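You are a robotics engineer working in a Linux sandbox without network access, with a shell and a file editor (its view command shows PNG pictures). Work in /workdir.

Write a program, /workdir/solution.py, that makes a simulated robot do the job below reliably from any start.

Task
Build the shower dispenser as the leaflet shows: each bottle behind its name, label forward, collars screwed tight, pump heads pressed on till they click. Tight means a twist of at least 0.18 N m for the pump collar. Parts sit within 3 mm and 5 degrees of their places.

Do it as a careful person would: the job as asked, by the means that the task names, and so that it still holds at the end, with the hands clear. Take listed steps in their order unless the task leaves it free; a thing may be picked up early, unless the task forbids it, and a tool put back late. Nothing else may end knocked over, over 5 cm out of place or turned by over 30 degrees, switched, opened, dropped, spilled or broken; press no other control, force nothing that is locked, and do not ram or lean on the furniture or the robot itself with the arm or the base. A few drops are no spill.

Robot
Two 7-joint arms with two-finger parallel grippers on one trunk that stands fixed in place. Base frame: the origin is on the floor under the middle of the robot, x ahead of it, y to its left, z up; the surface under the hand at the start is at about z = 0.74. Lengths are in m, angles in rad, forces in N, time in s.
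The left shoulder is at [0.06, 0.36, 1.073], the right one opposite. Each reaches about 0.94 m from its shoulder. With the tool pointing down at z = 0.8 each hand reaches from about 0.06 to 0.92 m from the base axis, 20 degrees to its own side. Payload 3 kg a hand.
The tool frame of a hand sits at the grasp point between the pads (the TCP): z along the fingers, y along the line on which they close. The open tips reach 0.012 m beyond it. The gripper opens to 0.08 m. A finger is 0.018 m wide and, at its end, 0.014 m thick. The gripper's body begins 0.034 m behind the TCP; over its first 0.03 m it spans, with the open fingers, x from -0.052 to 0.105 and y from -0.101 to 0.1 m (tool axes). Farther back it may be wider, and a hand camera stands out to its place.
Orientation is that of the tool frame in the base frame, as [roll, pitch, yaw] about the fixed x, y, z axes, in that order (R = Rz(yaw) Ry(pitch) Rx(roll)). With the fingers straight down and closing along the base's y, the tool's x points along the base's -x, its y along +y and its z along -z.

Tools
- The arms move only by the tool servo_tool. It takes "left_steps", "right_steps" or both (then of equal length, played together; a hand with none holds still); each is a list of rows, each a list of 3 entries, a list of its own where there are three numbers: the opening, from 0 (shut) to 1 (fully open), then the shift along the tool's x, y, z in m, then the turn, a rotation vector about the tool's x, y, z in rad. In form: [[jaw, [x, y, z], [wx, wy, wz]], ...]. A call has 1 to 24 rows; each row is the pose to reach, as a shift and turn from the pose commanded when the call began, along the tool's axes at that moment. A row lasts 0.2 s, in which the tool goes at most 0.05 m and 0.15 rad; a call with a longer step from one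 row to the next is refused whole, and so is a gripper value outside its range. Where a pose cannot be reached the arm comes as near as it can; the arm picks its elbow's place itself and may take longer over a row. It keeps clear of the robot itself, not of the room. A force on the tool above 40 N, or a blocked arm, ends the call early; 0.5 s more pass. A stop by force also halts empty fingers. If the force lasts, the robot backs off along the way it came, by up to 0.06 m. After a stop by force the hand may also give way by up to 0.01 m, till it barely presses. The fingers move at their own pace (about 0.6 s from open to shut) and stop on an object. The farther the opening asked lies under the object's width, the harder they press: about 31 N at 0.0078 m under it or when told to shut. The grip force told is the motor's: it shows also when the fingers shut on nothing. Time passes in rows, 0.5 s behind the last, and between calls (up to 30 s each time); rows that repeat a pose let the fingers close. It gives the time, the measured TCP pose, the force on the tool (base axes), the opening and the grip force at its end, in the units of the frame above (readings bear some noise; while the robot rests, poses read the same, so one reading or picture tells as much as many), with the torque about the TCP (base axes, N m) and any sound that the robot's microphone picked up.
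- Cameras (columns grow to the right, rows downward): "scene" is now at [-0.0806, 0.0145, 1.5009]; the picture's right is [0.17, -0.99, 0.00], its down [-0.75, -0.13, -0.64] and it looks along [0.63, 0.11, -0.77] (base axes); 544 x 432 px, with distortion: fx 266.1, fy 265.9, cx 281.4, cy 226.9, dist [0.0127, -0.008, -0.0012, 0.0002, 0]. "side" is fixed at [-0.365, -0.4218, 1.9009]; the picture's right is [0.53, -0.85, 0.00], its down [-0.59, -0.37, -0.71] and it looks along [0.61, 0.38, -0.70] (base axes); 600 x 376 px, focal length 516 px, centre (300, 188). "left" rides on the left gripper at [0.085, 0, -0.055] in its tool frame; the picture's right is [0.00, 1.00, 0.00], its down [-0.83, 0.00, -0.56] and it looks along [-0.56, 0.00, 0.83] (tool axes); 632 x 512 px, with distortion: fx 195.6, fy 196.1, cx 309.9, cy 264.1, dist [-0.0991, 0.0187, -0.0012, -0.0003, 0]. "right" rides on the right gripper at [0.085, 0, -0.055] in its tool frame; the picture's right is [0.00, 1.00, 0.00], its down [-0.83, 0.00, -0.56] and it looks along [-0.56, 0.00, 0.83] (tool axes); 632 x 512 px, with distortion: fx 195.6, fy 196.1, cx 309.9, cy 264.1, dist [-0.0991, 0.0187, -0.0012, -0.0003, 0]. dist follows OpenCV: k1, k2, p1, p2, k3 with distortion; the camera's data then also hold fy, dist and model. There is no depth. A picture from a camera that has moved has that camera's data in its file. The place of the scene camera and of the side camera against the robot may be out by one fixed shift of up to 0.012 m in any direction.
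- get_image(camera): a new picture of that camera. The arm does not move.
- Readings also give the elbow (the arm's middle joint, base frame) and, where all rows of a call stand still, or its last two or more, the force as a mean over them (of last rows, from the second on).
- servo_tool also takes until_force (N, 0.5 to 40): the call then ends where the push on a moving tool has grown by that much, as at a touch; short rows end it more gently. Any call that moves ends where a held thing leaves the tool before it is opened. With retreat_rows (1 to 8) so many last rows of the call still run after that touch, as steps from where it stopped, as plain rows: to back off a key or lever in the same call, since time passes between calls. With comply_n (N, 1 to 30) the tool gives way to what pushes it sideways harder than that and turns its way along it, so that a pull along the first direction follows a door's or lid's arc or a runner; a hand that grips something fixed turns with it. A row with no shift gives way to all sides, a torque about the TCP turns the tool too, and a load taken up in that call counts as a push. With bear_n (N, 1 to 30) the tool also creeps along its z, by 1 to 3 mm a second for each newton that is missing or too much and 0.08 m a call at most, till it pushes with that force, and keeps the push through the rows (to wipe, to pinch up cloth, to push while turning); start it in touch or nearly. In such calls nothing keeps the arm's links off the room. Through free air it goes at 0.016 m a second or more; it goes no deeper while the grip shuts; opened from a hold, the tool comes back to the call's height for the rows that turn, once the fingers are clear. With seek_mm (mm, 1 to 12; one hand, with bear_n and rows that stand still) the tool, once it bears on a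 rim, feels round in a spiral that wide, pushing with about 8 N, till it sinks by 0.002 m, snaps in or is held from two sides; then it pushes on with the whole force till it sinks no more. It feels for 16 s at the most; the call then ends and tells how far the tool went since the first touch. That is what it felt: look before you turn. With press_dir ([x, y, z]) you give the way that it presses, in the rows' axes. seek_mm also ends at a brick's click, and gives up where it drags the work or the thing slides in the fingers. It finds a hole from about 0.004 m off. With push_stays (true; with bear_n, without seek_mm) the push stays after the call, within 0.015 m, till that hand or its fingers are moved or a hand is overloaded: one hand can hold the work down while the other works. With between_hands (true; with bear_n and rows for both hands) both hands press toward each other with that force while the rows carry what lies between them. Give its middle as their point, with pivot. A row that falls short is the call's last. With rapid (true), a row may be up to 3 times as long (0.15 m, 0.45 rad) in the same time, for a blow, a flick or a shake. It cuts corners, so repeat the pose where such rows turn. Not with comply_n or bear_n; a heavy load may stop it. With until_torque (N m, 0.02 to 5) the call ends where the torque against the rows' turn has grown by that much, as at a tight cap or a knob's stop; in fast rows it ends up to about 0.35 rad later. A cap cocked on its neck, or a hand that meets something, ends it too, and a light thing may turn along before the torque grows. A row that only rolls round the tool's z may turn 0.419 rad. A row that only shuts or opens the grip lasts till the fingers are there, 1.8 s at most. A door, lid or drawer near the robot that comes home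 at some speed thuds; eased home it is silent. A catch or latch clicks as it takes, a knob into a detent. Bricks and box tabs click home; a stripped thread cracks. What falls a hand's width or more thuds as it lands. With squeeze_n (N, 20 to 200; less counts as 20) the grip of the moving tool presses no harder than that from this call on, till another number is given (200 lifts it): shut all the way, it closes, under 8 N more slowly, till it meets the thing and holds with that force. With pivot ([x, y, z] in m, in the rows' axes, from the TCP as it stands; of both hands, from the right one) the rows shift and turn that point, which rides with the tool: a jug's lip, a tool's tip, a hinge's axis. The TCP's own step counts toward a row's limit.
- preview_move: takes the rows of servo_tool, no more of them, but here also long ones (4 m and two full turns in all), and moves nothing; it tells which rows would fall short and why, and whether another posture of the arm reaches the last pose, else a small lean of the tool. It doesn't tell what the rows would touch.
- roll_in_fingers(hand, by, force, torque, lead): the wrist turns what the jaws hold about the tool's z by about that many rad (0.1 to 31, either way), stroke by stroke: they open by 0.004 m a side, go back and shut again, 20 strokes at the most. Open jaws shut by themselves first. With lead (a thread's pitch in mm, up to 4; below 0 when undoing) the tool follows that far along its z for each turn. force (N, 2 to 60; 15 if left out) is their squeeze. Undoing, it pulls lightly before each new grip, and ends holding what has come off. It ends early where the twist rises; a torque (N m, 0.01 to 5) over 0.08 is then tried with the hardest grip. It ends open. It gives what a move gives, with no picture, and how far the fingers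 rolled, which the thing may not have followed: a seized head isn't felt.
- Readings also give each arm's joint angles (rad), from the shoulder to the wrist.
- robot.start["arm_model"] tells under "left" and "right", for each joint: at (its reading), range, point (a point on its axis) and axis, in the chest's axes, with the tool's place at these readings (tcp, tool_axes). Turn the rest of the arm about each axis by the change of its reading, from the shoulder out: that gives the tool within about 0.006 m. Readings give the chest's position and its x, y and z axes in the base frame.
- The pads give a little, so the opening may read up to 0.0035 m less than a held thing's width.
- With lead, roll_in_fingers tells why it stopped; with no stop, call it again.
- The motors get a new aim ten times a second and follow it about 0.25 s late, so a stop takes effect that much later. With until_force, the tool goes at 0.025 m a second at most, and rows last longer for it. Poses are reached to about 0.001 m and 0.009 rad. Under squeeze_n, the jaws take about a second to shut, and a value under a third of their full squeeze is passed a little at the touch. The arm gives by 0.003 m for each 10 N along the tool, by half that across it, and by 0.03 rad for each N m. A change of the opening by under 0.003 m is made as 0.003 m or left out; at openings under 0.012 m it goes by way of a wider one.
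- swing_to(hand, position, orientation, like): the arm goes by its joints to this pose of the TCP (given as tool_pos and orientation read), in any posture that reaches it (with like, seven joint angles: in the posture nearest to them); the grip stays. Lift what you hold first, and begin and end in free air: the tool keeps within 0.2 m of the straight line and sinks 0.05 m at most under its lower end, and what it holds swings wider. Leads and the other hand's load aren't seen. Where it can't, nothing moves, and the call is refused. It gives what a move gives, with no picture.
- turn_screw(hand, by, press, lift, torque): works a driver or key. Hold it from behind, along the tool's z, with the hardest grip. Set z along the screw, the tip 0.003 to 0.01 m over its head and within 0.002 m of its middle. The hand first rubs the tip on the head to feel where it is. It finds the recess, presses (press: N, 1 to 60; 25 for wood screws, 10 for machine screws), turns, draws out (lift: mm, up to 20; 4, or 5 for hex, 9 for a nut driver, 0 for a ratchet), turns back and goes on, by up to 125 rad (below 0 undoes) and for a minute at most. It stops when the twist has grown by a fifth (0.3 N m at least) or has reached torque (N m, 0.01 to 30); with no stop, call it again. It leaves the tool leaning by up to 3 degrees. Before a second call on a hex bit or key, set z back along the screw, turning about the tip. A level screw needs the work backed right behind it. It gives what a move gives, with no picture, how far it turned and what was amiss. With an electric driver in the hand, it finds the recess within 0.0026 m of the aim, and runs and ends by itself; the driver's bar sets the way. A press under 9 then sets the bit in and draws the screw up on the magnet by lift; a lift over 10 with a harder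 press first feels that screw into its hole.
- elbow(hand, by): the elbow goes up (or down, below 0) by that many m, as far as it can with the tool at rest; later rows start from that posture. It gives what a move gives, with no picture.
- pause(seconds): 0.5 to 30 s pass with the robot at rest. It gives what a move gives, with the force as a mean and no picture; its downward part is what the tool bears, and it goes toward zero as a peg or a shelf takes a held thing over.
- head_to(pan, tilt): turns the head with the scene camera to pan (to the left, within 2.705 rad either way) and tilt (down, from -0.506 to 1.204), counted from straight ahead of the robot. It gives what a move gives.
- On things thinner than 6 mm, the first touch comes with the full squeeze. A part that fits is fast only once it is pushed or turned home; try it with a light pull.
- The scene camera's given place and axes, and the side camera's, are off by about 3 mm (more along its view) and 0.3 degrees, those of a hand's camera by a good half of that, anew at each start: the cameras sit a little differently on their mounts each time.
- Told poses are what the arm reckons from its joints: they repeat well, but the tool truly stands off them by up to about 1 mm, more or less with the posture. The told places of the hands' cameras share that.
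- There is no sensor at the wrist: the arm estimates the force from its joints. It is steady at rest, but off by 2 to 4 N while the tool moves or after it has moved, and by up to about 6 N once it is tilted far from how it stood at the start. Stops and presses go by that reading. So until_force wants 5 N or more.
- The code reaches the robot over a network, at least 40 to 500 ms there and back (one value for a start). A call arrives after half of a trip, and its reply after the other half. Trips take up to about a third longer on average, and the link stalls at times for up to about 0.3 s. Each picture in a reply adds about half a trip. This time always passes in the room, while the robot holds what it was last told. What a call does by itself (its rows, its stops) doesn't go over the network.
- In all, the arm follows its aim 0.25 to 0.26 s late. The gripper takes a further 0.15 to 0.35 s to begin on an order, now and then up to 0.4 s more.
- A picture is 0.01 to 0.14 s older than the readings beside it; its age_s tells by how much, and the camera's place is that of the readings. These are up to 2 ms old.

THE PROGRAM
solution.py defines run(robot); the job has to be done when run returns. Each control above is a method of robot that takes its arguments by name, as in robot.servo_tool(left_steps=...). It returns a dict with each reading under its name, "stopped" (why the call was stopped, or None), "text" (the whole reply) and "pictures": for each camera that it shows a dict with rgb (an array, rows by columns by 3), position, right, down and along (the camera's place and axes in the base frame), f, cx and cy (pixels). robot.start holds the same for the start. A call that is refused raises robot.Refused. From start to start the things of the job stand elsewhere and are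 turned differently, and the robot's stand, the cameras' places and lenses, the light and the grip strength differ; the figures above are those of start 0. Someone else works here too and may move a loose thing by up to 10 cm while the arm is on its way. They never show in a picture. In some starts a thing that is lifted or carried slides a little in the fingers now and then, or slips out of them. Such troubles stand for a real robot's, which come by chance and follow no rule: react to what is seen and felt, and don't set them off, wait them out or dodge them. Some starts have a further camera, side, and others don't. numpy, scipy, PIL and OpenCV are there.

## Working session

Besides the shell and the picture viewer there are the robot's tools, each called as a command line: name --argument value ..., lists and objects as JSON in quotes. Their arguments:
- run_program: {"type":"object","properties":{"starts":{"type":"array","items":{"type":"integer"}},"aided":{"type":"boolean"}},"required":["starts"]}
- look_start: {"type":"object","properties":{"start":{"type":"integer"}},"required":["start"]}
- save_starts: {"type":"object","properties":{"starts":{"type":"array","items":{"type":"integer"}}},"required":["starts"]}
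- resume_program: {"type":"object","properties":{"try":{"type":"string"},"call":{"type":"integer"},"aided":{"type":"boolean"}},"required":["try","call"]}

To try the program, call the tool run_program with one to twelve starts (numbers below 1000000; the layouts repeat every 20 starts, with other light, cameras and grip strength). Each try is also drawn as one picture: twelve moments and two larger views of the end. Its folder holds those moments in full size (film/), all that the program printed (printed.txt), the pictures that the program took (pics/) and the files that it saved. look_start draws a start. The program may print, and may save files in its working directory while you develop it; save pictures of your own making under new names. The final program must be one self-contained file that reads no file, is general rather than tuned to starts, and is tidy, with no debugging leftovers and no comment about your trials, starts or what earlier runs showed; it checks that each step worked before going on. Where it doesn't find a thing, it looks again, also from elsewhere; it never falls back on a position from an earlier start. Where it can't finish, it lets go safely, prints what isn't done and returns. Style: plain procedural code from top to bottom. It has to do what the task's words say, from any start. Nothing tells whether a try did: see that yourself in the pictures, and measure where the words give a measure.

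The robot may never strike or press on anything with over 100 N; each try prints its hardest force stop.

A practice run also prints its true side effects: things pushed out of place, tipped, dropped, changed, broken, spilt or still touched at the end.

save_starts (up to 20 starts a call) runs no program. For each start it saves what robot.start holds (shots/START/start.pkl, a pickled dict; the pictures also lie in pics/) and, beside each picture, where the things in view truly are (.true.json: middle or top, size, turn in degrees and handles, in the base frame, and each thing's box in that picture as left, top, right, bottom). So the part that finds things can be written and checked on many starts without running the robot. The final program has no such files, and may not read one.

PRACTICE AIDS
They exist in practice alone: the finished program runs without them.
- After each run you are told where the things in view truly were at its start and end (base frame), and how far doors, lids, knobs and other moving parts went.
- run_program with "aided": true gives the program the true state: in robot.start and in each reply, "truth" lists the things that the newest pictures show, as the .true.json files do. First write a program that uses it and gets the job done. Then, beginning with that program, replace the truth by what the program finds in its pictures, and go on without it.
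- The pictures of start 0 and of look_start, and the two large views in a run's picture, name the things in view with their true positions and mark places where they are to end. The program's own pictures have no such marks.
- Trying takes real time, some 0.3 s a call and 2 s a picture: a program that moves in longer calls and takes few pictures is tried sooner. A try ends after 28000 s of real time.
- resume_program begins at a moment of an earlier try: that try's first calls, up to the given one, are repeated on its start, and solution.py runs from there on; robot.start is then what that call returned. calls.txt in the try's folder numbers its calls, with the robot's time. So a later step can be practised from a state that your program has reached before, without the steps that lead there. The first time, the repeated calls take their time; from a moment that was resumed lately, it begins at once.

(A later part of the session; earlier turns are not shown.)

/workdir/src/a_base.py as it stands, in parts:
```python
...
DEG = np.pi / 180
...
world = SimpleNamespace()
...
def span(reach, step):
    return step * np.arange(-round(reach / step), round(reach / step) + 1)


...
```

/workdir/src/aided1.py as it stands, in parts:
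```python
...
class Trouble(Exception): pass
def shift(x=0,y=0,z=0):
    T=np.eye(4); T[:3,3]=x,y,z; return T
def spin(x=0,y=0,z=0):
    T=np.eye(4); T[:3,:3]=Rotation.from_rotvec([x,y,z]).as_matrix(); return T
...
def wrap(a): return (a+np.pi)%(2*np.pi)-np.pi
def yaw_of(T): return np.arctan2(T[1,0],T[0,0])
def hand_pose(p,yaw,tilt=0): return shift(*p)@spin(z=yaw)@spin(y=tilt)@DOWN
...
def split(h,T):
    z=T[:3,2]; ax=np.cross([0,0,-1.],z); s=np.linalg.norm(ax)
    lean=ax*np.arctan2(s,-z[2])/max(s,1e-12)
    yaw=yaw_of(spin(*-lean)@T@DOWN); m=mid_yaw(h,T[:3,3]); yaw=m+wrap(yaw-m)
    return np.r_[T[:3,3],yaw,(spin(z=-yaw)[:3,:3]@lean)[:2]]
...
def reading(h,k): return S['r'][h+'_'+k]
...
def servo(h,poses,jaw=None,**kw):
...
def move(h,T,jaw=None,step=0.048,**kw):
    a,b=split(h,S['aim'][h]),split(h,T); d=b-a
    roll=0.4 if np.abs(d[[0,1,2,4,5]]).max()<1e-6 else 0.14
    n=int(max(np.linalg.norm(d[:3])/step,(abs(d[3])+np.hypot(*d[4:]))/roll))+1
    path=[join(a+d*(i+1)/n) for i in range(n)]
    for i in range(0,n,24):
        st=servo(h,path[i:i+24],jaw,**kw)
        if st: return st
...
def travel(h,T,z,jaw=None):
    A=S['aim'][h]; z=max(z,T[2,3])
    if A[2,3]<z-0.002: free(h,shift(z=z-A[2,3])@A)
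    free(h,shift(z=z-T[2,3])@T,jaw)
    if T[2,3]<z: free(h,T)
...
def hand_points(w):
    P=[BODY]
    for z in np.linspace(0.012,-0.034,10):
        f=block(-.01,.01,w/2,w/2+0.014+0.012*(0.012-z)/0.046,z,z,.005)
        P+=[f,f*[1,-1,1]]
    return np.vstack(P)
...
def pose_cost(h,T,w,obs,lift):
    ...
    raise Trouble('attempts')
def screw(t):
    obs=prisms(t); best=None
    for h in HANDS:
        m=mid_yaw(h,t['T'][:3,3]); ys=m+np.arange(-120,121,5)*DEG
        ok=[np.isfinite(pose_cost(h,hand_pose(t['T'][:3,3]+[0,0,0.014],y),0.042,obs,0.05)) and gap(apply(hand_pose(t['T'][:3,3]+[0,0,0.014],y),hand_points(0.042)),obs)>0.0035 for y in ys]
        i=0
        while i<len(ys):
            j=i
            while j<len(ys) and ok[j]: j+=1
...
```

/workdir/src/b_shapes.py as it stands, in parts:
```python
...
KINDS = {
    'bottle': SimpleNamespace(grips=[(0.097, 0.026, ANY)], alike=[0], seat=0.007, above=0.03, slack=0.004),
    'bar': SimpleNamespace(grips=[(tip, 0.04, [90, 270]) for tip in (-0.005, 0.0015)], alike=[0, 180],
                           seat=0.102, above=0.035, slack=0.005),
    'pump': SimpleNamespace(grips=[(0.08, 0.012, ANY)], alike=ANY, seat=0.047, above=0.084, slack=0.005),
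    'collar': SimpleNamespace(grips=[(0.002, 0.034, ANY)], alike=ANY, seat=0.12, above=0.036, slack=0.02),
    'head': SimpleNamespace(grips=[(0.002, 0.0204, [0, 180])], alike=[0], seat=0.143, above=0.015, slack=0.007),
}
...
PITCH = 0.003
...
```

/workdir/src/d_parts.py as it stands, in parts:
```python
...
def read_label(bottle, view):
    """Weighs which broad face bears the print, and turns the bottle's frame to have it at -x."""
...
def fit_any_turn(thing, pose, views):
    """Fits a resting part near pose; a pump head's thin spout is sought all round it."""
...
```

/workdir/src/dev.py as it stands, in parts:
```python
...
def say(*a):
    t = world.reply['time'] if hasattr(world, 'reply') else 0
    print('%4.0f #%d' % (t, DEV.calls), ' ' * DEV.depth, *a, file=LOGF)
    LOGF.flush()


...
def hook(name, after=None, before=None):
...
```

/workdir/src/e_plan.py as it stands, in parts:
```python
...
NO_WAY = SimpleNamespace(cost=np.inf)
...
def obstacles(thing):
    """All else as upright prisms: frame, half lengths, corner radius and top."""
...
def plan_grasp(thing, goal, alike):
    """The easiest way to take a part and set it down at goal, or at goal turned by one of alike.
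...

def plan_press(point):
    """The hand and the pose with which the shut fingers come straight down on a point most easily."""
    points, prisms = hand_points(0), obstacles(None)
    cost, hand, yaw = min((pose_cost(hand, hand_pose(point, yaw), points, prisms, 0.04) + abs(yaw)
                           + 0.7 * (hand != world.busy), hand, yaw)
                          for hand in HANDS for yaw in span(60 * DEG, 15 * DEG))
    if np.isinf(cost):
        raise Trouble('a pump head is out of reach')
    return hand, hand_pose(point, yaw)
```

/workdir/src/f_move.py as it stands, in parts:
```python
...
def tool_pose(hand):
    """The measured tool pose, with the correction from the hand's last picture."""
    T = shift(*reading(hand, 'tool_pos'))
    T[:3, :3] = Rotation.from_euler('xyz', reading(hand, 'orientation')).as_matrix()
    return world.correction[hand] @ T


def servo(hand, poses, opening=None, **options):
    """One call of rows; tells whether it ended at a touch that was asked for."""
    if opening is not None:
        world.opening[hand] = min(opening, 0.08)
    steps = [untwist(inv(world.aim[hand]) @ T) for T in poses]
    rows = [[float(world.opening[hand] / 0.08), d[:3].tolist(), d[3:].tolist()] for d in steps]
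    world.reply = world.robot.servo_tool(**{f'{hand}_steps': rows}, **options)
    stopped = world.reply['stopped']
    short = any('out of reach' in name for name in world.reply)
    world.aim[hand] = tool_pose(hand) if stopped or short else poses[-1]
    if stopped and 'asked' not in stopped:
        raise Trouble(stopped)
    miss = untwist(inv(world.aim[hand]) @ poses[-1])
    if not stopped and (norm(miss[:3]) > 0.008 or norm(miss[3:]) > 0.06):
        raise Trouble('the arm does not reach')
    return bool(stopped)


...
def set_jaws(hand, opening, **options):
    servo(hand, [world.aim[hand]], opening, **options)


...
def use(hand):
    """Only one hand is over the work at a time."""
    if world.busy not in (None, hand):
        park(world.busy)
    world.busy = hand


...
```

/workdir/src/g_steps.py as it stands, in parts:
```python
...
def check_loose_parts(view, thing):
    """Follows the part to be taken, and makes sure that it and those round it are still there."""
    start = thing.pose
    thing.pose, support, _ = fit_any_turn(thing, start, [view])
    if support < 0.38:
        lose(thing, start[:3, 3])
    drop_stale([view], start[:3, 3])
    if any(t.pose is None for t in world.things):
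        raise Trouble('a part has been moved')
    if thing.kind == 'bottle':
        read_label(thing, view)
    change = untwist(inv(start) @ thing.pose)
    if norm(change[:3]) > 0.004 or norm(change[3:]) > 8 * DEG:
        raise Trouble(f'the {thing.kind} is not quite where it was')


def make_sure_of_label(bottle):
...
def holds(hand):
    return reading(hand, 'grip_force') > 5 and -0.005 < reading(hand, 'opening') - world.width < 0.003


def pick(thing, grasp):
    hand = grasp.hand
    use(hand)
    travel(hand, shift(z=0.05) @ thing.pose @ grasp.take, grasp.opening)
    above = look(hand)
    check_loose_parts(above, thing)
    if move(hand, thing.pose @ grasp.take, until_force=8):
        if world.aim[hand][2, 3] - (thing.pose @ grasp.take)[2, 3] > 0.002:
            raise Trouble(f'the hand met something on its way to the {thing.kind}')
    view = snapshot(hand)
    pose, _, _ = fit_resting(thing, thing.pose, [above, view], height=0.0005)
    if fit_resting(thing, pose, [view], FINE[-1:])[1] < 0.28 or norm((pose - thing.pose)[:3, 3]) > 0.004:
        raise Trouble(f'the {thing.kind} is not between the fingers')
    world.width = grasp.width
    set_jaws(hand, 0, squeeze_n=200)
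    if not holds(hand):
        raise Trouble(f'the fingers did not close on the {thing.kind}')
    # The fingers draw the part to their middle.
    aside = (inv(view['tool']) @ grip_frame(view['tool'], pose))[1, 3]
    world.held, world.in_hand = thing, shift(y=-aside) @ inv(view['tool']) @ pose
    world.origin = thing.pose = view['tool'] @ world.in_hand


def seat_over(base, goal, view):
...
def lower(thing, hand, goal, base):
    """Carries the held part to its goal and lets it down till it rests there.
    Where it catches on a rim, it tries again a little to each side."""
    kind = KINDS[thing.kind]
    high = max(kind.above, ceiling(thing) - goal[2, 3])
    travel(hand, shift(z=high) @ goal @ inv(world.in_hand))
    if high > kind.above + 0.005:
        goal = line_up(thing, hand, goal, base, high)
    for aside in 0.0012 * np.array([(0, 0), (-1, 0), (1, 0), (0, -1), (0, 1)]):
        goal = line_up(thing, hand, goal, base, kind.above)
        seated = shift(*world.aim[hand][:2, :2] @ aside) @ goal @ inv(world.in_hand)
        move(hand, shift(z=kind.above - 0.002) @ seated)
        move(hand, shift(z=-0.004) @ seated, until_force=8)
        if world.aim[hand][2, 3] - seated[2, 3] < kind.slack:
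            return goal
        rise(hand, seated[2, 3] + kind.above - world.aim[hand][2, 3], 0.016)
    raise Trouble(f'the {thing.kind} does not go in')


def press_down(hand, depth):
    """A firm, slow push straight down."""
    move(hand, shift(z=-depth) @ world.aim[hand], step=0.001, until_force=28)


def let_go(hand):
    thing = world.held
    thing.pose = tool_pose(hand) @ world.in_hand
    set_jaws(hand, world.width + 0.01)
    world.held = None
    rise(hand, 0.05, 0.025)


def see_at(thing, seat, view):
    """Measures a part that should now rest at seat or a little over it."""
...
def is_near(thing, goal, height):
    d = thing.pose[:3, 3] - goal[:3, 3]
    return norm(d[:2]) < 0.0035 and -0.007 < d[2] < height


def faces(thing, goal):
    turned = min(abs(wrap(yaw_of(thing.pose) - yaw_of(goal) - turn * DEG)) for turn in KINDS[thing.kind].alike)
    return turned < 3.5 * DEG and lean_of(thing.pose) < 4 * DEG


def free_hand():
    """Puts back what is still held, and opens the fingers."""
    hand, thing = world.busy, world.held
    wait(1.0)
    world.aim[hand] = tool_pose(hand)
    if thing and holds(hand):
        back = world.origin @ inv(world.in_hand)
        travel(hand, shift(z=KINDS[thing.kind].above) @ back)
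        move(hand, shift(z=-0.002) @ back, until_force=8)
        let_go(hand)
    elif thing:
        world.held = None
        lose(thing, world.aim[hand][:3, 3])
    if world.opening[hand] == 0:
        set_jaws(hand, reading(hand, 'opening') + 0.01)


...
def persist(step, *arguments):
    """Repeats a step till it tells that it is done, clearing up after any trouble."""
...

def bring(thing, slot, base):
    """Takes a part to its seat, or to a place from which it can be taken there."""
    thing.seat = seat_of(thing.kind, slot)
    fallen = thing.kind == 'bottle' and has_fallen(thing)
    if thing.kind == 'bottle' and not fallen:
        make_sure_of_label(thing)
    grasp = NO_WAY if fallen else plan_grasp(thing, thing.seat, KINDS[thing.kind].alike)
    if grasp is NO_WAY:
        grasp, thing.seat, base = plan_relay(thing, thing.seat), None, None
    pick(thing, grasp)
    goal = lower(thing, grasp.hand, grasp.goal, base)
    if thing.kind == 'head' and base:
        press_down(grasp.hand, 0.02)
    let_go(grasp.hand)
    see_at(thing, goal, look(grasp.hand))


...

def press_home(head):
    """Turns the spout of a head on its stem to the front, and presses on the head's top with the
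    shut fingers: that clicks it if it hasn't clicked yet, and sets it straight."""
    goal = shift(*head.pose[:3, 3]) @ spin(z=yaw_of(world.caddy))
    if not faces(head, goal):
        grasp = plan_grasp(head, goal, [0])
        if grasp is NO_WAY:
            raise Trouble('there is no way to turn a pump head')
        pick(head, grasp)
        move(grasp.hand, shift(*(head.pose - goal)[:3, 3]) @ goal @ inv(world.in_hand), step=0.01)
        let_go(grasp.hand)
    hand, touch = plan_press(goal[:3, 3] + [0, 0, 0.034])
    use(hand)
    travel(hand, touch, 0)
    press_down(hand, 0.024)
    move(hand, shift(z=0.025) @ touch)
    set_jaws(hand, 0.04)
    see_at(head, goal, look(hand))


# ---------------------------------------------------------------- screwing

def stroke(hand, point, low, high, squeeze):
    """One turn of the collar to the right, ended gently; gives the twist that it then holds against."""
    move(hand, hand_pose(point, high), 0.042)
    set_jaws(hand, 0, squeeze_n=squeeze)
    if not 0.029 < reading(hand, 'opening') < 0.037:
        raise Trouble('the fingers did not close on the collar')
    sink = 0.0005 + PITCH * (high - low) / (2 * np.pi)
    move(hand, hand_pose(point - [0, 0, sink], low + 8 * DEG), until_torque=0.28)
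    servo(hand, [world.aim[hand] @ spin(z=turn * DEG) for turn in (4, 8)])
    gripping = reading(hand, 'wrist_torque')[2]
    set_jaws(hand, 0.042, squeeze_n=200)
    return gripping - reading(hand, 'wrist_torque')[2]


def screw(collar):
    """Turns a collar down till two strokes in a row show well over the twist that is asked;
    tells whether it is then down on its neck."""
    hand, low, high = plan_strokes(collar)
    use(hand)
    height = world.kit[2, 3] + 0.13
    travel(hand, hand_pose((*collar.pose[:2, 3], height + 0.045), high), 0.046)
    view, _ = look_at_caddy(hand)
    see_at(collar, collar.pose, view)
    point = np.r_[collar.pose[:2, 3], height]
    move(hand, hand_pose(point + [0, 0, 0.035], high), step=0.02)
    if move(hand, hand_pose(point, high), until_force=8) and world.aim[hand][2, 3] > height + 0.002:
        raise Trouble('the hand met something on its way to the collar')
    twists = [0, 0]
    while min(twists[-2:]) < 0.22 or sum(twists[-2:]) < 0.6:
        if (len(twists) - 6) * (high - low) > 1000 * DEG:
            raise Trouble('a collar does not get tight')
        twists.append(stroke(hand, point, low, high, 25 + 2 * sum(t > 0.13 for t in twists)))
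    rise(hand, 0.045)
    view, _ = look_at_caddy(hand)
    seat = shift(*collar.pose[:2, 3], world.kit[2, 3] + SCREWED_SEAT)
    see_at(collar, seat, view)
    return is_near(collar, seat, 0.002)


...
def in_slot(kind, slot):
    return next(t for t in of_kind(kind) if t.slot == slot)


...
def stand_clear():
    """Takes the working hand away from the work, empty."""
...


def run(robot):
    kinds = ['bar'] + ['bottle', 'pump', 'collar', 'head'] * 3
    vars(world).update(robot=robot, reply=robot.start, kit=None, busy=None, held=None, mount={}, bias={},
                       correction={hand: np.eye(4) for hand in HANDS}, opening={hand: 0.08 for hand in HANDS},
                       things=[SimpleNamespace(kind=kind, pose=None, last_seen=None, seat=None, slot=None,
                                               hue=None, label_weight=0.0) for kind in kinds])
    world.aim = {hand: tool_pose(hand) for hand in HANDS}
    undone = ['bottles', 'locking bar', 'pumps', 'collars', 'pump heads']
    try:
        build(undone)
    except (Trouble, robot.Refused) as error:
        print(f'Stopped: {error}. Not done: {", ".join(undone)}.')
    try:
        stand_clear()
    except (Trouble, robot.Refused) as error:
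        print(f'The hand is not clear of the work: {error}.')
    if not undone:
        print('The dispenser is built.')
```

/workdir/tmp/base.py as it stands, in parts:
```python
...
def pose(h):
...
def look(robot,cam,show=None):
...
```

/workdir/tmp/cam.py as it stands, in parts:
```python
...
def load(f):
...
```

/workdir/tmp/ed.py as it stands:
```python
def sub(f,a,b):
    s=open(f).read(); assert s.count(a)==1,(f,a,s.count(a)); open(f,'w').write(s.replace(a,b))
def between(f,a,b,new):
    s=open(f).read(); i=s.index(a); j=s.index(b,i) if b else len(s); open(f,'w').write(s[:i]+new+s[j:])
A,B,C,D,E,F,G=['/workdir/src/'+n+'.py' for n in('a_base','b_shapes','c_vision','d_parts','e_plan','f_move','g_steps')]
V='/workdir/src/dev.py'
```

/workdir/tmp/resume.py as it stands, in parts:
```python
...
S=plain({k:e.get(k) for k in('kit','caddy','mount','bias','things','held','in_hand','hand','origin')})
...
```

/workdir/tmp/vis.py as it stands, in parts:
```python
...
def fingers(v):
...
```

View /workdir/tmp/o.png

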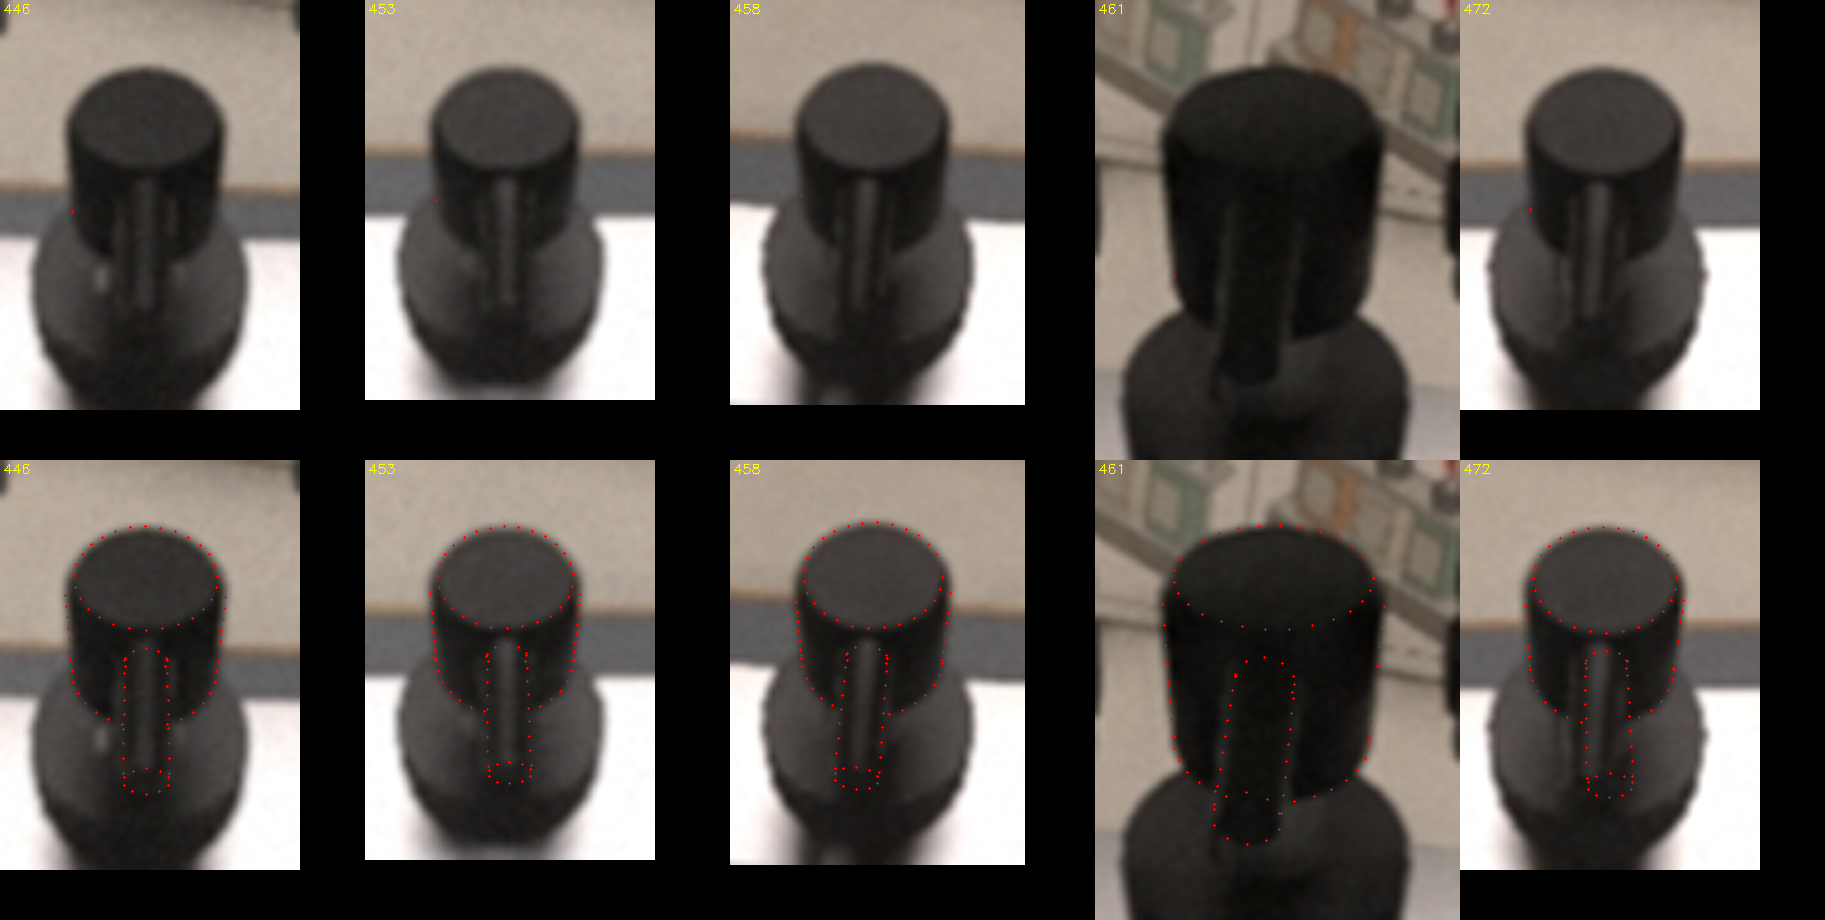

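```bash
cd /workdir/tmp && cat resume.py; cat > t21.py <<'E'
from h import *
L=load(sys.argv[1]); a,b=int(sys.argv[2]),int(sys.argv[3]); h=sys.argv[4]
for e in L:
    if 'call' in e and a<=e['n']<=b and e['call']=='servo_tool':
        r=e['r']; print(e['n'],r['time'],'yaw %.1f'%(wrap(r[h+'_orientation'][2]-np.pi)/DEG),'z %.1f'%(r[h+'_tool_pos'][2]*1000),'F',r[h+'_contact_force'],'T',r[h+'_wrist_torque'],'o %.1f'%(r[h+'_opening']*1000),r[h+'_grip_force'],e['kw'],(r['stopped'] or '')[11:17])
E
python3 t21.py 023_start93 374 408 right
```

```text
"""resume.py RUN CALL experiment.py : builds a solution.py that restores the world at that call and runs experiment(robot)"""
import sys,base64,glob
sys.path.insert(0,'/workdir/tmp')
from logs import *
run,n,exp=sys.argv[1],int(sys.argv[2]),sys.argv[3]
L=load(run); P=[e for e in L if 'pic' in e]
e=[e for e in P if e['n']<=n][-1]; nxt=([x for x in P if x['n']>n] or [e])[0]
def plain(x):
    if isinstance(x,np.ndarray): return ('A',x.tolist())
    if isinstance(x,dict): return {k:plain(v) for k,v in x.items()}
    if isinstance(x,list): return [plain(v) for v in x]
    if isinstance(x,np.generic): return x.item()
    return x
S=plain({k:e.get(k) for k in('kit','caddy','mount','bias','things','held','in_hand','hand','origin')})
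src=''.join(open(f).read() for f in sorted(glob.glob('/workdir/src/[a-z]_*.py')))+open('/workdir/src/dev.py').read()
src+='''
STATE=%r
def unplain(x):
    if isinstance(x,tuple): return np.array(x[1])
    if isinstance(x,dict): return {k:unplain(v) for k,v in x.items()}
    if isinstance(x,list): return [unplain(v) for v in x]
    return x
def _run(robot):
    S=unplain(STATE); DEV.calls=%d
    r=robot.pause(seconds=0.5)
    things=[SimpleNamespace(**{'seat':None,**t}) for t in S['things']]
    bias=S['bias'] or {h:np.eye(4) for h in HANDS}
    vars(world).update(robot=robot,reply=r,kit=S['kit'],caddy=S['kit'] if S['caddy'] is None else S['caddy'],busy=S['hand'],mount=S['mount'],bias=bias,correction=dict(bias),things=things,in_hand=S['in_hand'],origin=S['origin'],
        held=next((t for t,h in zip(things,S['held']) if h),None),opening={h:0 if r[h+'_grip_force']>5 else r[h+'_opening'] for h in HANDS})
    world.aim={h:tool_pose(h) for h in HANDS}
    experiment(robot)
'''%(S,n)+open(exp).read()
open('/workdir/solution.py','w').write(src)
374 596.7 yaw 32.8 z 880.4 F [0.0, 0.3, 0.8] T [-0.11, -0.08, -0.06] o 42.2 0.0 {'squeeze_n': 200} 
375 600.3 yaw 152.9 z 882.0 F [-0.4, 0.9, 1.0] T [-0.29, -0.04, 0.03] o 42.2 0.1 {} 
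376 601.5 yaw 152.8 z 881.8 F [-0.3, 0.6, 1.0] T [-0.22, -0.05, 0.04] o 32.2 25.9 {'squeeze_n': 25} 
377 602.6 yaw 143.0 z 881.8 F [-0.3, -0.2, 0.7] T [-0.07, -0.19, -0.04] o 32.2 25.2 {'until_torque': 0.28} row 3 
378 603.6 yaw 136.1 z 881.8 F [0.1, 0.3, 0.8] T [-0.04, -0.18, 0.6] o 32.2 25.6 {} 
379 604.6 yaw 135.1 z 881.9 F [-0.2, 0.7, 1.4] T [-0.07, -0.19, 0.0] o 42.2 0.0 {'squeeze_n': 200} 
380 605.8 yaw 153.0 z 882.3 F [-0.6, 0.0, -0.4] T [-0.1, -0.08, -0.02] o 42.2 0.1 {} 
381 607.1 yaw 152.9 z 882.0 F [-0.7, -0.3, -0.4] T [-0.06, -0.08, -0.03] o 32.9 25.1 {'squeeze_n': 27} 
382 608.1 yaw 150.2 z 881.9 F [-0.9, 0.7, 0.1] T [-0.2, -0.23, -0.11] o 32.9 24.7 {'until_torque': 0.28} row 2 
383 609.0 yaw 142.8 z 881.9 F [-1.2, -0.1, 0.2] T [-0.2, -0.23, 0.23] o 32.6 24.0 {} 
384 610.0 yaw 142.3 z 881.9 F [-1.4, 0.2, 0.3] T [-0.22, -0.2, 0.12] o 42.5 0.0 {'squeeze_n': 200} 
385 611.0 yaw 153.0 z 881.9 F [-0.4, 0.0, 0.0] T [-0.12, -0.22, 0.04] o 42.5 0.0 {} 
386 612.4 yaw 152.9 z 881.7 F [0.0, 0.1, 0.2] T [-0.14, -0.17, 0.06] o 32.9 25.2 {'squeeze_n': 27} 
387 613.5 yaw 149.2 z 881.6 F [-0.1, 1.4, 0.7] T [0.0, -0.03, -0.13] o 32.9 24.5 {'until_torque': 0.28} row 2 
388 614.5 yaw 142.0 z 881.6 F [0.5, 0.7, 0.0] T [-0.12, -0.18, 0.1] o 32.6 24.2 {} 
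389 615.6 yaw 141.5 z 881.6 F [0.4, 0.9, 0.1] T [-0.1, -0.16, 0.0] o 42.5 0.0 {'squeeze_n': 200} 
390 616.6 yaw 153.2 z 881.8 F [-0.7, 0.7, 0.6] T [-0.1, -0.19, 0.03] o 42.5 0.3 {} 
391 618.0 yaw 153.2 z 881.9 F [-0.6, 0.6, 0.5] T [-0.09, -0.19, 0.04] o 32.9 25.1 {'squeeze_n': 27} 
392 619.0 yaw 148.9 z 881.9 F [-0.4, 1.5, 1.7] T [-0.16, -0.09, -0.12] o 32.9 25.2 {'until_torque': 0.28} row 2 
393 620.0 yaw 141.7 z 881.9 F [-1.3, 1.1, 2.0] T [-0.24, -0.3, 0.15] o 32.6 24.0 {} 
394 621.0 yaw 141.6 z 881.8 F [-1.4, 1.3, 1.7] T [-0.24, -0.3, 0.07] o 42.5 0.0 {'squeeze_n': 200} 
395 622.0 yaw 153.3 z 881.9 F [-1.0, 0.9, 0.8] T [-0.19, -0.18, 0.18] o 42.5 0.1 {} 
396 623.4 yaw 153.3 z 881.8 F [-0.9, -0.3, 1.0] T [-0.25, -0.15, 0.2] o 32.9 25.4 {'squeeze_n': 27} 
397 624.8 yaw 135.5 z 881.7 F [-1.5, 0.3, 0.3] T [-0.08, -0.24, 0.05] o 32.6 23.5 {'until_torque': 0.28} row 3 
398 625.8 yaw 128.2 z 881.7 F [-0.5, 0.6, 0.8] T [-0.17, -0.09, 0.42] o 32.9 24.6 {} 
399 627.3 yaw 127.6 z 881.8 F [-0.8, 0.5, 0.7] T [-0.13, -0.12, 0.04] o 41.8 0.0 {'squeeze_n': 200} 
400 628.7 yaw 152.7 z 881.3 F [-2.0, 0.4, -0.1] T [-0.06, -0.33, -0.08] o 41.8 0.1 {} 
401 630.4 yaw 152.6 z 881.5 F [-1.7, 0.7, -0.3] T [-0.1, -0.25, -0.07] o 32.9 31.8 {'squeeze_n': 29} 
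402 631.2 yaw 151.4 z 881.5 F [-1.2, 0.7, 0.5] T [0.0, -0.23, -0.17] o 32.6 31.6 {'until_torque': 0.28} row 2 
403 632.2 yaw 144.4 z 881.5 F [-0.8, 0.4, 0.9] T [-0.02, -0.19, 0.18] o 32.6 31.8 {} 
404 633.2 yaw 143.9 z 881.4 F [-0.8, 0.4, 0.9] T [-0.02, -0.18, 0.0] o 42.5 0.0 {'squeeze_n': 200} 
405 634.2 yaw 153.2 z 881.8 F [-0.9, 0.5, 0.5] T [-0.03, -0.21, -0.07] o 42.5 0.1 {} 
406 635.9 yaw 153.1 z 881.8 F [-1.0, 0.4, 0.6] T [-0.02, -0.21, -0.06] o 32.9 32.3 {'squeeze_n': 31} 
407 636.8 yaw 151.1 z 881.7 F [0.0, 0.0, 0.1] T [0.04, -0.05, -0.09] o 32.6 31.5 {'until_torque': 0.28} row 2 
408 637.8 yaw 143.8 z 881.7 F [1.1, -0.5, 0.6] T [0.06, 0.13, 0.05] o 32.2 31.8 {} 
```

```bash
cd /workdir/tmp && cat > e1.py <<'E'
from ed import *
sub(B,"seat=0.143, above=0.015, slack=0.007)","seat=0.143, above=0.015, slack=0.015)")
sub(F,"""    stopped = world.reply['stopped']
""","""    world.clicked |= any(sound in str(world.reply.get('heard')) for sound in ('snap', 'click'))
    stopped = world.reply['stopped']
""")
sub(G,"""    world.origin = thing.pose = view['tool'] @ world.in_hand
""","""    world.origin = thing.pose = view['tool'] @ world.in_hand
    world.clicked = False
""")
sub(G,"""< kind.slack:
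            return goal
""","""< kind.slack:
            world.origin = world.aim[hand] @ world.in_hand
            return goal
""")
sub(G,"""def let_go(hand):""",'''def click_on(hand):
    """Presses the held head onto its stem; if it doesn't click, feels round for the stem."""
    start = world.aim[hand]
    press_down(hand, 0.02)
    if not world.clicked:
        move(hand, start, step=0.002)
        servo(hand, [start], bear_n=28, seek_mm=4, press_dir=(-start[2, :3]).tolist())


def let_go(hand):''')
sub(G,"""    if thing and holds(hand):
        back = world.origin @ inv(world.in_hand)
        travel(hand, shift(z=KINDS[thing.kind].above) @ back)
        move(hand, shift(z=-0.002) @ back, until_force=8)
""","""    if thing and holds(hand):
        back = world.origin @ inv(world.in_hand)
        if norm((world.aim[hand] - back)[:2, 3]) > 0.006:
            travel(hand, shift(z=KINDS[thing.kind].above) @ back)
        move(hand, shift(z=min(0, (back - world.aim[hand])[2, 3] - 0.002)) @ world.aim[hand], until_force=8)
""")
sub(G,'"""Puts back what is still held, and opens the fingers."""','"""Puts what is still held back where it last rested, and opens the fingers."""')
sub(G,"        press_down(grasp.hand, 0.02)\n","        click_on(grasp.hand)\n")
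sub(G,"""            bring(thing, slot, base)
        if is_near(thing, seat_of('head', slot), 0.012):
""","""            bring(thing, slot, base)
        elif not faces(thing, world.caddy):
            turn_spout(thing)
        if is_near(thing, seat_of('head', slot), 0.012):
""")
between(G,"def press_home(head):","# ---------------------------------------------------------------- screwing",'''def turn_spout(head):
    """Turns a head on its stem till the spout points to the front."""
    turn = spin(z=wrap(yaw_of(world.caddy) - yaw_of(head.pose)))
    grasp = plan_grasp(head, head.pose @ turn, [0])
    if grasp is NO_WAY:
        raise Trouble('there is no way to turn a pump head')
    pick(head, grasp)
    move(grasp.hand, head.pose @ turn @ inv(world.in_hand), step=0.01)
    let_go(grasp.hand)


def press_home(head):
    """Presses on a head's top with the shut fingers, which seats it fully and sets it straight.
    Then looks at it from the side, where its spout stands out against the bar."""
    hand, touch = plan_press(head.pose[:3, 3] + [0, 0, 0.034])
    use(hand)
    travel(hand, touch, 0)
    press_down(hand, 0.024)
    move(hand, shift(z=0.02) @ touch)
    set_jaws(hand, 0.06)
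    see_at(head, shift(*head.pose[:3, 3]) @ spin(z=yaw_of(world.caddy)), look(hand))


''')
sub(G,"""    if thing.kind == 'bottle':
        read_label(thing, view)


def seat_of""","""    if thing.kind == 'bottle':
        read_label(thing, view)
    if thing.kind == 'head':
        thing.pose = fit_any_turn(thing, thing.pose, [view])[0]


def seat_of""")
between(G,"    sink = 0.0005 + PITCH","def screw(",'''    unloaded = reading(hand, 'wrist_torque')[2]
    sink = 0.0005 + PITCH * (high - low) / (2 * np.pi)
    move(hand, hand_pose(point - [0, 0, sink], low + 7 * DEG), until_torque=0.28)
    for _ in range(4):
        servo(hand, [world.aim[hand] @ spin(z=turn * DEG) for turn in (3.5, 7)])
        loaded = reading(hand, 'wrist_torque')[2]
        if loaded - unloaded > 0.3 or split(hand, world.aim[hand])[3] < low + 7 * DEG:
            break
    set_jaws(hand, 0.042, squeeze_n=200)
    return loaded - reading(hand, 'wrist_torque')[2]


''')
sub(G,"25 + 2 * sum(t > 0.13 for t in twists)","25 + 2 * sum(0.13 < t < 0.3 for t in twists)")
sub(G,"busy=None, held=None, mount={}, bias={},\n                       correction","busy=None, held=None, clicked=False,\n                       mount={}, bias={}, correction")
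between(E,"def plan_press(point):",None,'''def plan_press(point):
    """The hand and the pose with which the shut fingers come straight down on a point most easily,
    the camera standing well to one side."""
    points, prisms = hand_points(0), obstacles(None)
    cost, hand, yaw = min((pose_cost(hand, hand_pose(point, yaw), points, prisms, 0.04) + 3 * abs(abs(yaw) - 1.2)
                           + 0.7 * (hand != world.busy), hand, yaw)
                          for hand in HANDS for yaw in span(90 * DEG, 10 * DEG))
    if np.isinf(cost):
        raise Trouble('a pump head is out of reach')
    return hand, hand_pose(point, yaw)
''')
sub(F,"if stopped or short else poses[-1]","if stopped or short or 'bear_n' in options else poses[-1]")
sub(F,"    if not stopped and (norm(miss","    if short and not stopped and (norm(miss")
sub('/workdir/tmp/resume.py',"origin=S['origin'],","origin=S['origin'],clicked=False,width=r[S['hand']+'_opening'],")
E
python3 e1.py && cat > exp.py <<'E'
def experiment(robot):
    h=world.busy; t=world.held; base=in_slot('pump',1)
    _so=globals()['seat_over']
    for k,(slot,off) in enumerate(((1,(0.0015,0.002)),(0,(-0.004,0.0)))):
        globals()['seat_over']=lambda b,g,v: shift(*off)@_so(b,g,v)
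        if k==0:
            goal=lower(t,h,seat_of('head',1),base); click_on(h); say('clicked',world.clicked,world.reply['text'][:700])
            let_go(h); see_at(t,goal,look(h))
        persist(install_any,'head',slot,'pump')
    stand_clear()
hook('click_on',lambda out,h: say('click_on',world.clicked,{k:v for k,v in world.reply.items() if not k.startswith(('left','right','chest','head ','text','pic','truth'))}))
E
python3 resume.py 023_start94 439 exp.py
```

```text
(no output)
```

resume_program --try "023_start94" --call 439 --aided true

```text
start 94: the program ran to its end; ended at 795 s after 14 calls; force stops 0; side effects: sd head0 is still touched; picture: runs/024_start94/film.png
truly, at the start (base frame, m): locking bar middle [0.47, 0.05, 0.764], turned -90.0 degrees; square shampoo bottle middle [0.56, 0.296, 0.81], turned 127.0 degrees; dispenser pump middle [0.67, -0.13, 0.808], turned -90.0 degrees; square conditioner bottle middle [0.67, 0.23, 0.81], turned -90.0 degrees; dispenser pump middle [0.67, -0.19, 0.808], turned -90.0 degrees; square shower gel bottle middle [0.67, 0.34, 0.81], turned -90.0 degrees; dispenser pump middle [0.67, -0.25, 0.808], turned -90.0 degrees; pump collar middle [0.575, -0.141, 0.759], turned 86.0 degrees; pump head middle [0.486, -0.125, 0.761], turned -90.0 degrees; pump collar middle [0.58, -0.191, 0.759], turned -90.0 degrees; pump head middle [0.515, -0.179, 0.761], turned 103.0 degrees; pump collar middle [0.575, -0.264, 0.759], turned -173.0 degrees; pump head middle [0.486, -0.257, 0.761], turned -90.0 degrees; letter box lock of flat 7 middle [0.612, -0.56, 0.99], turned to 0.0 degrees (shut 0.0, open 90.0); letter flap of flat 7 middle [0.712, -0.546, 1.04], turned to -0.0 degrees (shut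 0.0, open 80.0); letter box door of flat 7 middle [0.712, -0.546, 1.007], turned to 0.0 degrees (shut 0.0, open 88.0)
truly, at the end (base frame, m): locking bar middle [0.61, 0.05, 0.858], turned -90.0 degrees; square shampoo bottle middle [0.61, 0.119, 0.817], turned -90.0 degrees; dispenser pump middle [0.611, 0.119, 0.851], turned -90.0 degrees; square conditioner bottle middle [0.61, 0.049, 0.817], turned -90.0 degrees; dispenser pump middle [0.61, 0.049, 0.851], turned -90.0 degrees; square shower gel bottle middle [0.61, -0.018, 0.817], turned -92.0 degrees; dispenser pump middle [0.61, -0.018, 0.851], turned -90.0 degrees; pump collar middle [0.61, -0.018, 0.873], turned 110.0 degrees; pump head middle [0.603, 0.049, 0.907], turned -91.0 degrees; pump collar middle [0.611, 0.049, 0.873], turned -18.0 degrees; pump head middle [0.515, -0.179, 0.761], turned 103.0 degrees; pump collar middle [0.611, 0.119, 0.873], turned -167.0 degrees; pump head middle [0.602, 0.119, 0.904], turned -90.0 degrees; dispenser caddy middle [0.61, 0.05, 0.817], turned -90.0 degrees; grey work board middle [0.58, 0.05, 0.786], turned -90.0 degrees; shower dispenser leaflet middle [0.934, -0.037, 0.873], turned -103.0 degrees
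truly, parts that move: letter box lock of flat 7 turns from 0 (shut) to 90 (open) degrees: 0 at the start, 0 to 0 on the way, 0 at the end; letter flap of flat 7 turns from 0 (shut) to 80 (open) degrees: -0 at the start, -0 to -0 on the way, -0 at the end; letter box door of flat 7 turns from 0 (shut) to 88 (open) degrees: 0 at the start, 0 to 0 on the way, 0 at the end; letter flap of flat 8 turns from 0 (shut) to 80 (open) degrees: -0 at the start, -0 to -0 on the way, -0 at the end; letter box door of flat 8 turns from 0 (shut) to 88 (open) degrees: 0 at the start, 0 to 0 on the way, 0 at the end; letter box door of flat 6 turns from 0 (shut) to 88 (open) degrees: 0 at the start, 0 to 0 on the way, 0 at the end
CRASH Trouble('stopped in row 1 (right hand): it sank and bears again, or is held from two sides; the comm
```

```bash
cd /workdir/tmp && grep -v '^  ' ../runs/024_start94/log.txt | cut -c1-220; python3 t21.py 024_start94 440 460 right; python3 - <<'E'
from logs import *
L=load('024_start94'); r=[e for e in L if 'call' in e][-1]['r']; print({k:v for k,v in r.items() if not k.startswith(('left','right','chest','head '))})
E
```

```text
 776 #445  caddy (0.0 0.1 -0.0 y-0 l0.0) -0.04 0.60 1.00 
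 776 #445  held change [ 0.  0. -0.] [-0.  -0.1 -0.3] err [ 0.3 -0.2 -0.1] y-0 true tilt 0
 776 #445  seat (-0.3 -0.6 143.0 y-0 l0.0) base err [-0.4  0.1 -0.1] y2 true tilt 0
 779 #448  caddy (0.1 0.0 -0.0 y0 l0.0) 0.00 0.58 1.00 
 779 #448  held change [ 0. -0.  0.] [-0. -0.  1.] err [ 0.7 -0.  -0.1] y0 true tilt 0
 779 #448  seat (-0.1 -0.5 143.0 y0 l0.0) base err [-0.2  0.2 -0.1] y2 true tilt 0
 782 #450  lowered dz 7.8 [-0.4, -0.1, 0.1]
 787 #451  pressed [-2.0, -0.6, 1.0] (3.9 2.7 161.9 y-180 l179.4)
 789 #453  STOP stopped in row 1 (right hand): it sank and bears again, or is held from two sides; the commanded pose is now the measured one
 789 #453  NOTE the right tool went since the first touch [0.0002, -0.0031, -0.007]
 795 #453  TROUBLE stopped in row 1 (right hand): it sank and bears again, or is held from two sides; the commanded pose is now the measured one
Traceback (most recent call last):
<run_path>.Trouble: stopped in row 1 (right hand): it sank and bears again, or is held from two sides; the commanded pose is now the measured one
 795 #453  END cpu 2
441 772.6 yaw 0.8 z 941.0 F [-1.4, 1.2, -0.4] T [-0.13, -0.19, -0.02] o 20.2 31.0 {} 
442 773.6 yaw 0.8 z 940.5 F [-0.8, -0.3, -0.6] T [-0.02, 0.0, 0.18] o 20.2 31.5 {} 
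443 774.7 yaw 0.8 z 940.7 F [-1.0, -0.1, -0.9] T [-0.04, -0.01, 0.18] o 20.2 30.9 {} 
446 777.6 yaw 1.4 z 923.8 F [-1.1, 0.0, 0.0] T [0.01, -0.13, 0.16] o 20.2 31.0 {} 
449 780.7 yaw 0.3 z 921.5 F [-0.3, 0.2, 0.8] T [-0.11, -0.15, 0.01] o 20.2 30.8 {} 
450 782.2 yaw 0.3 z 916.4 F [-0.4, -0.1, 0.1] T [-0.18, -0.19, 0.21] o 20.2 31.6 {'until_force': 8} row 1 
451 787.4 yaw 0.3 z 913.5 F [-2.0, -0.6, 1.0] T [0.18, 0.01, -0.01] o 20.7 30.8 {'until_force': 28} row 21
452 788.7 yaw 0.3 z 916.0 F [-0.6, -0.7, -0.5] T [0.07, 0.06, 0.15] o 20.7 31.2 {} 
453 795.0 yaw 0.2 z 907.1 F [-0.8, -0.4, 1.1] T [-0.03, -0.26, 0.17] o 20.7 30.7 {'bear_n': 28, 'seek_mm': 4, 'press_dir': [-0.0043646493314783595, -0.0006905974806782937, 0.9999902364080022]} row 1 
{'stopped': 'stopped in row 1 (right hand): it sank and bears again, or is held from two sides; the commanded pose is now the measured one', 'time': 795.0, 'the right tool went since the first touch': [0.0002, -0.0031, -0.007], 'stopped in row 1 (right hand)': 'it sank and bears again, or is held from two sides; the commanded pose is now the measured one'}
```

```bash
cd /workdir/tmp && cat > e2.py <<'E'
from ed import *
sub(F,"""    world.aim[hand] = tool_pose(hand) if stopped or short or 'bear_n' in options else poses[-1]
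    if stopped and 'asked' not in stopped:
""","""    seeking = 'seek_mm' in options
    world.aim[hand] = tool_pose(hand) if stopped or short or seeking else poses[-1]
    if stopped and not seeking and 'asked' not in stopped:
""")
sub(G,"""press_dir=(-start[2, :3]).tolist())
""","""press_dir=(-start[2, :3]).tolist())
        press_down(hand, 0.02)
""")
E
python3 e2.py && sed -i "s/,world.reply\['text'\]\[:700\]//" exp.py && cat >> exp.py <<'E'
_exp=experiment
def experiment(robot):
    _exp(robot)
    for slot,ang in ((2,9),(0,-6)):
        t=in_slot('head',slot); t.pose=t.pose@spin(z=ang*DEG); c=world.caddy
        g=plan_grasp(t,t.pose,[0]); t.pose=t.pose@spin(z=-ang*DEG); pick(t,g); move(g.hand,t.pose@spin(z=ang*DEG)@inv(world.in_hand)); let_go(g.hand)
        t.pose=t.pose@spin(z=-ang*DEG); t.slot=None; say('INJECTED turn',ang)
        persist(install_any,'head',slot,'pump')
    stand_clear()
E
python3 resume.py 023_start94 439 exp.py
```

```text
(no output)
```

resume_program --try "023_start94" --call 439 --aided true

```text
start 94: the program ran to its end; ended at 2333 s after 727 calls; force stops 0; side effects: none; picture: runs/025_start94/film.png
truly, at the start (base frame, m): locking bar middle [0.47, 0.05, 0.764], turned -90.0 degrees; square shampoo bottle middle [0.56, 0.296, 0.81], turned 127.0 degrees; dispenser pump middle [0.67, -0.13, 0.808], turned -90.0 degrees; square conditioner bottle middle [0.67, 0.23, 0.81], turned -90.0 degrees; dispenser pump middle [0.67, -0.19, 0.808], turned -90.0 degrees; square shower gel bottle middle [0.67, 0.34, 0.81], turned -90.0 degrees; dispenser pump middle [0.67, -0.25, 0.808], turned -90.0 degrees; pump collar middle [0.575, -0.141, 0.759], turned 86.0 degrees; pump head middle [0.486,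 -0.125, 0.761], turned -90.0 degrees; pump collar middle [0.58, -0.191, 0.759], turned -90.0 degrees; pump head middle [0.515, -0.179, 0.761], turned 103.0 degrees; pump collar middle [0.575, -0.264, 0.759], turned -173.0 degrees; pump head middle [0.486, -0.257, 0.761], turned -90.0 degrees; letter box lock of flat 7 middle [0.612, -0.56, 0.99], turned to 0.0 degrees (shut 0.0, open 90.0); letter flap of flat 7 middle [0.712, -0.546, 1.04], turned to -0.0 degrees (shut 0.0, open 80.0); letter box door of flat 7 middle [0.712, -0.546, 1.007], turned to 0.0 degrees (shut 0.0, open 88.0)
truly, at the end (base frame, m): locking bar middle [0.611, 0.05, 0.858], turned -90.0 degrees; square shampoo bottle middle [0.611, 0.119, 0.817], turned -90.0 degrees; dispenser pump middle [0.611, 0.119, 0.851], turned -90.0 degrees; square conditioner bottle middle [0.61, 0.05, 0.817], turned -89.0 degrees; dispenser pump middle [0.611, 0.05, 0.851], turned -87.0 degrees; square shower gel bottle middle [0.611, -0.017, 0.817], turned -90.0 degrees; dispenser pump middle [0.612, -0.017, 0.851], turned -88.0 degrees; pump collar middle [0.611, -0.017, 0.873], turned 112.0 degrees; pump head middle [0.602, 0.049, 0.904], turned -90.0 degrees; pump collar middle [0.61, 0.05, 0.873], turned -14.0 degrees; pump head middle [0.449, -0.031, 0.761], turned -171.0 degrees; pump collar middle [0.611, 0.119, 0.873], turned -167.0 degrees; pump head middle [0.602, 0.119, 0.904], turned -90.0 degrees; shower dispenser leaflet middle [0.934, -0.037, 0.873], turned -103.0 degrees; grey work board middle [0.58, 0.05, 0.786], turned -90.0 degrees; dispenser caddy middle [0.61, 0.05, 0.817], turned -90.0 degrees
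truly, parts that move: letter box lock of flat 7 turns from 0 (shut) to 90 (open) degrees: 0 at the start, 0 to 0 on the way, 0 at the end; letter flap of flat 7 turns from 0 (shut) to 80 (open) degrees: -0 at the start, -0 to -0 on the way, -0 at the end; letter box door of flat 7 turns from 0 (shut) to 88 (open) degrees: 0 at the start, 0 to 0 on the way, 0 at the end; letter flap of flat 8 turns from 0 (shut) to 80 (open) degrees: -0 at the start, -0 to -0 on the way, -0 at the end; letter box door of flat 8 turns from 0 (shut) to 88 (open) degrees: 0 at the start, 0 to 0 on the way, 0 at the end; letter box door of flat 6 turns from 0 (shut) to 88 (open) degrees: 0 at the start, 0 to 0 on the way, 0 at the end; letter flap of flat 6 turns from 0 (shut) to 80 (open) degrees: -0 at the start, -0 to -0 on the way, -0 at the end
CRASH Trouble(Trouble('a head is not to be found'))
```

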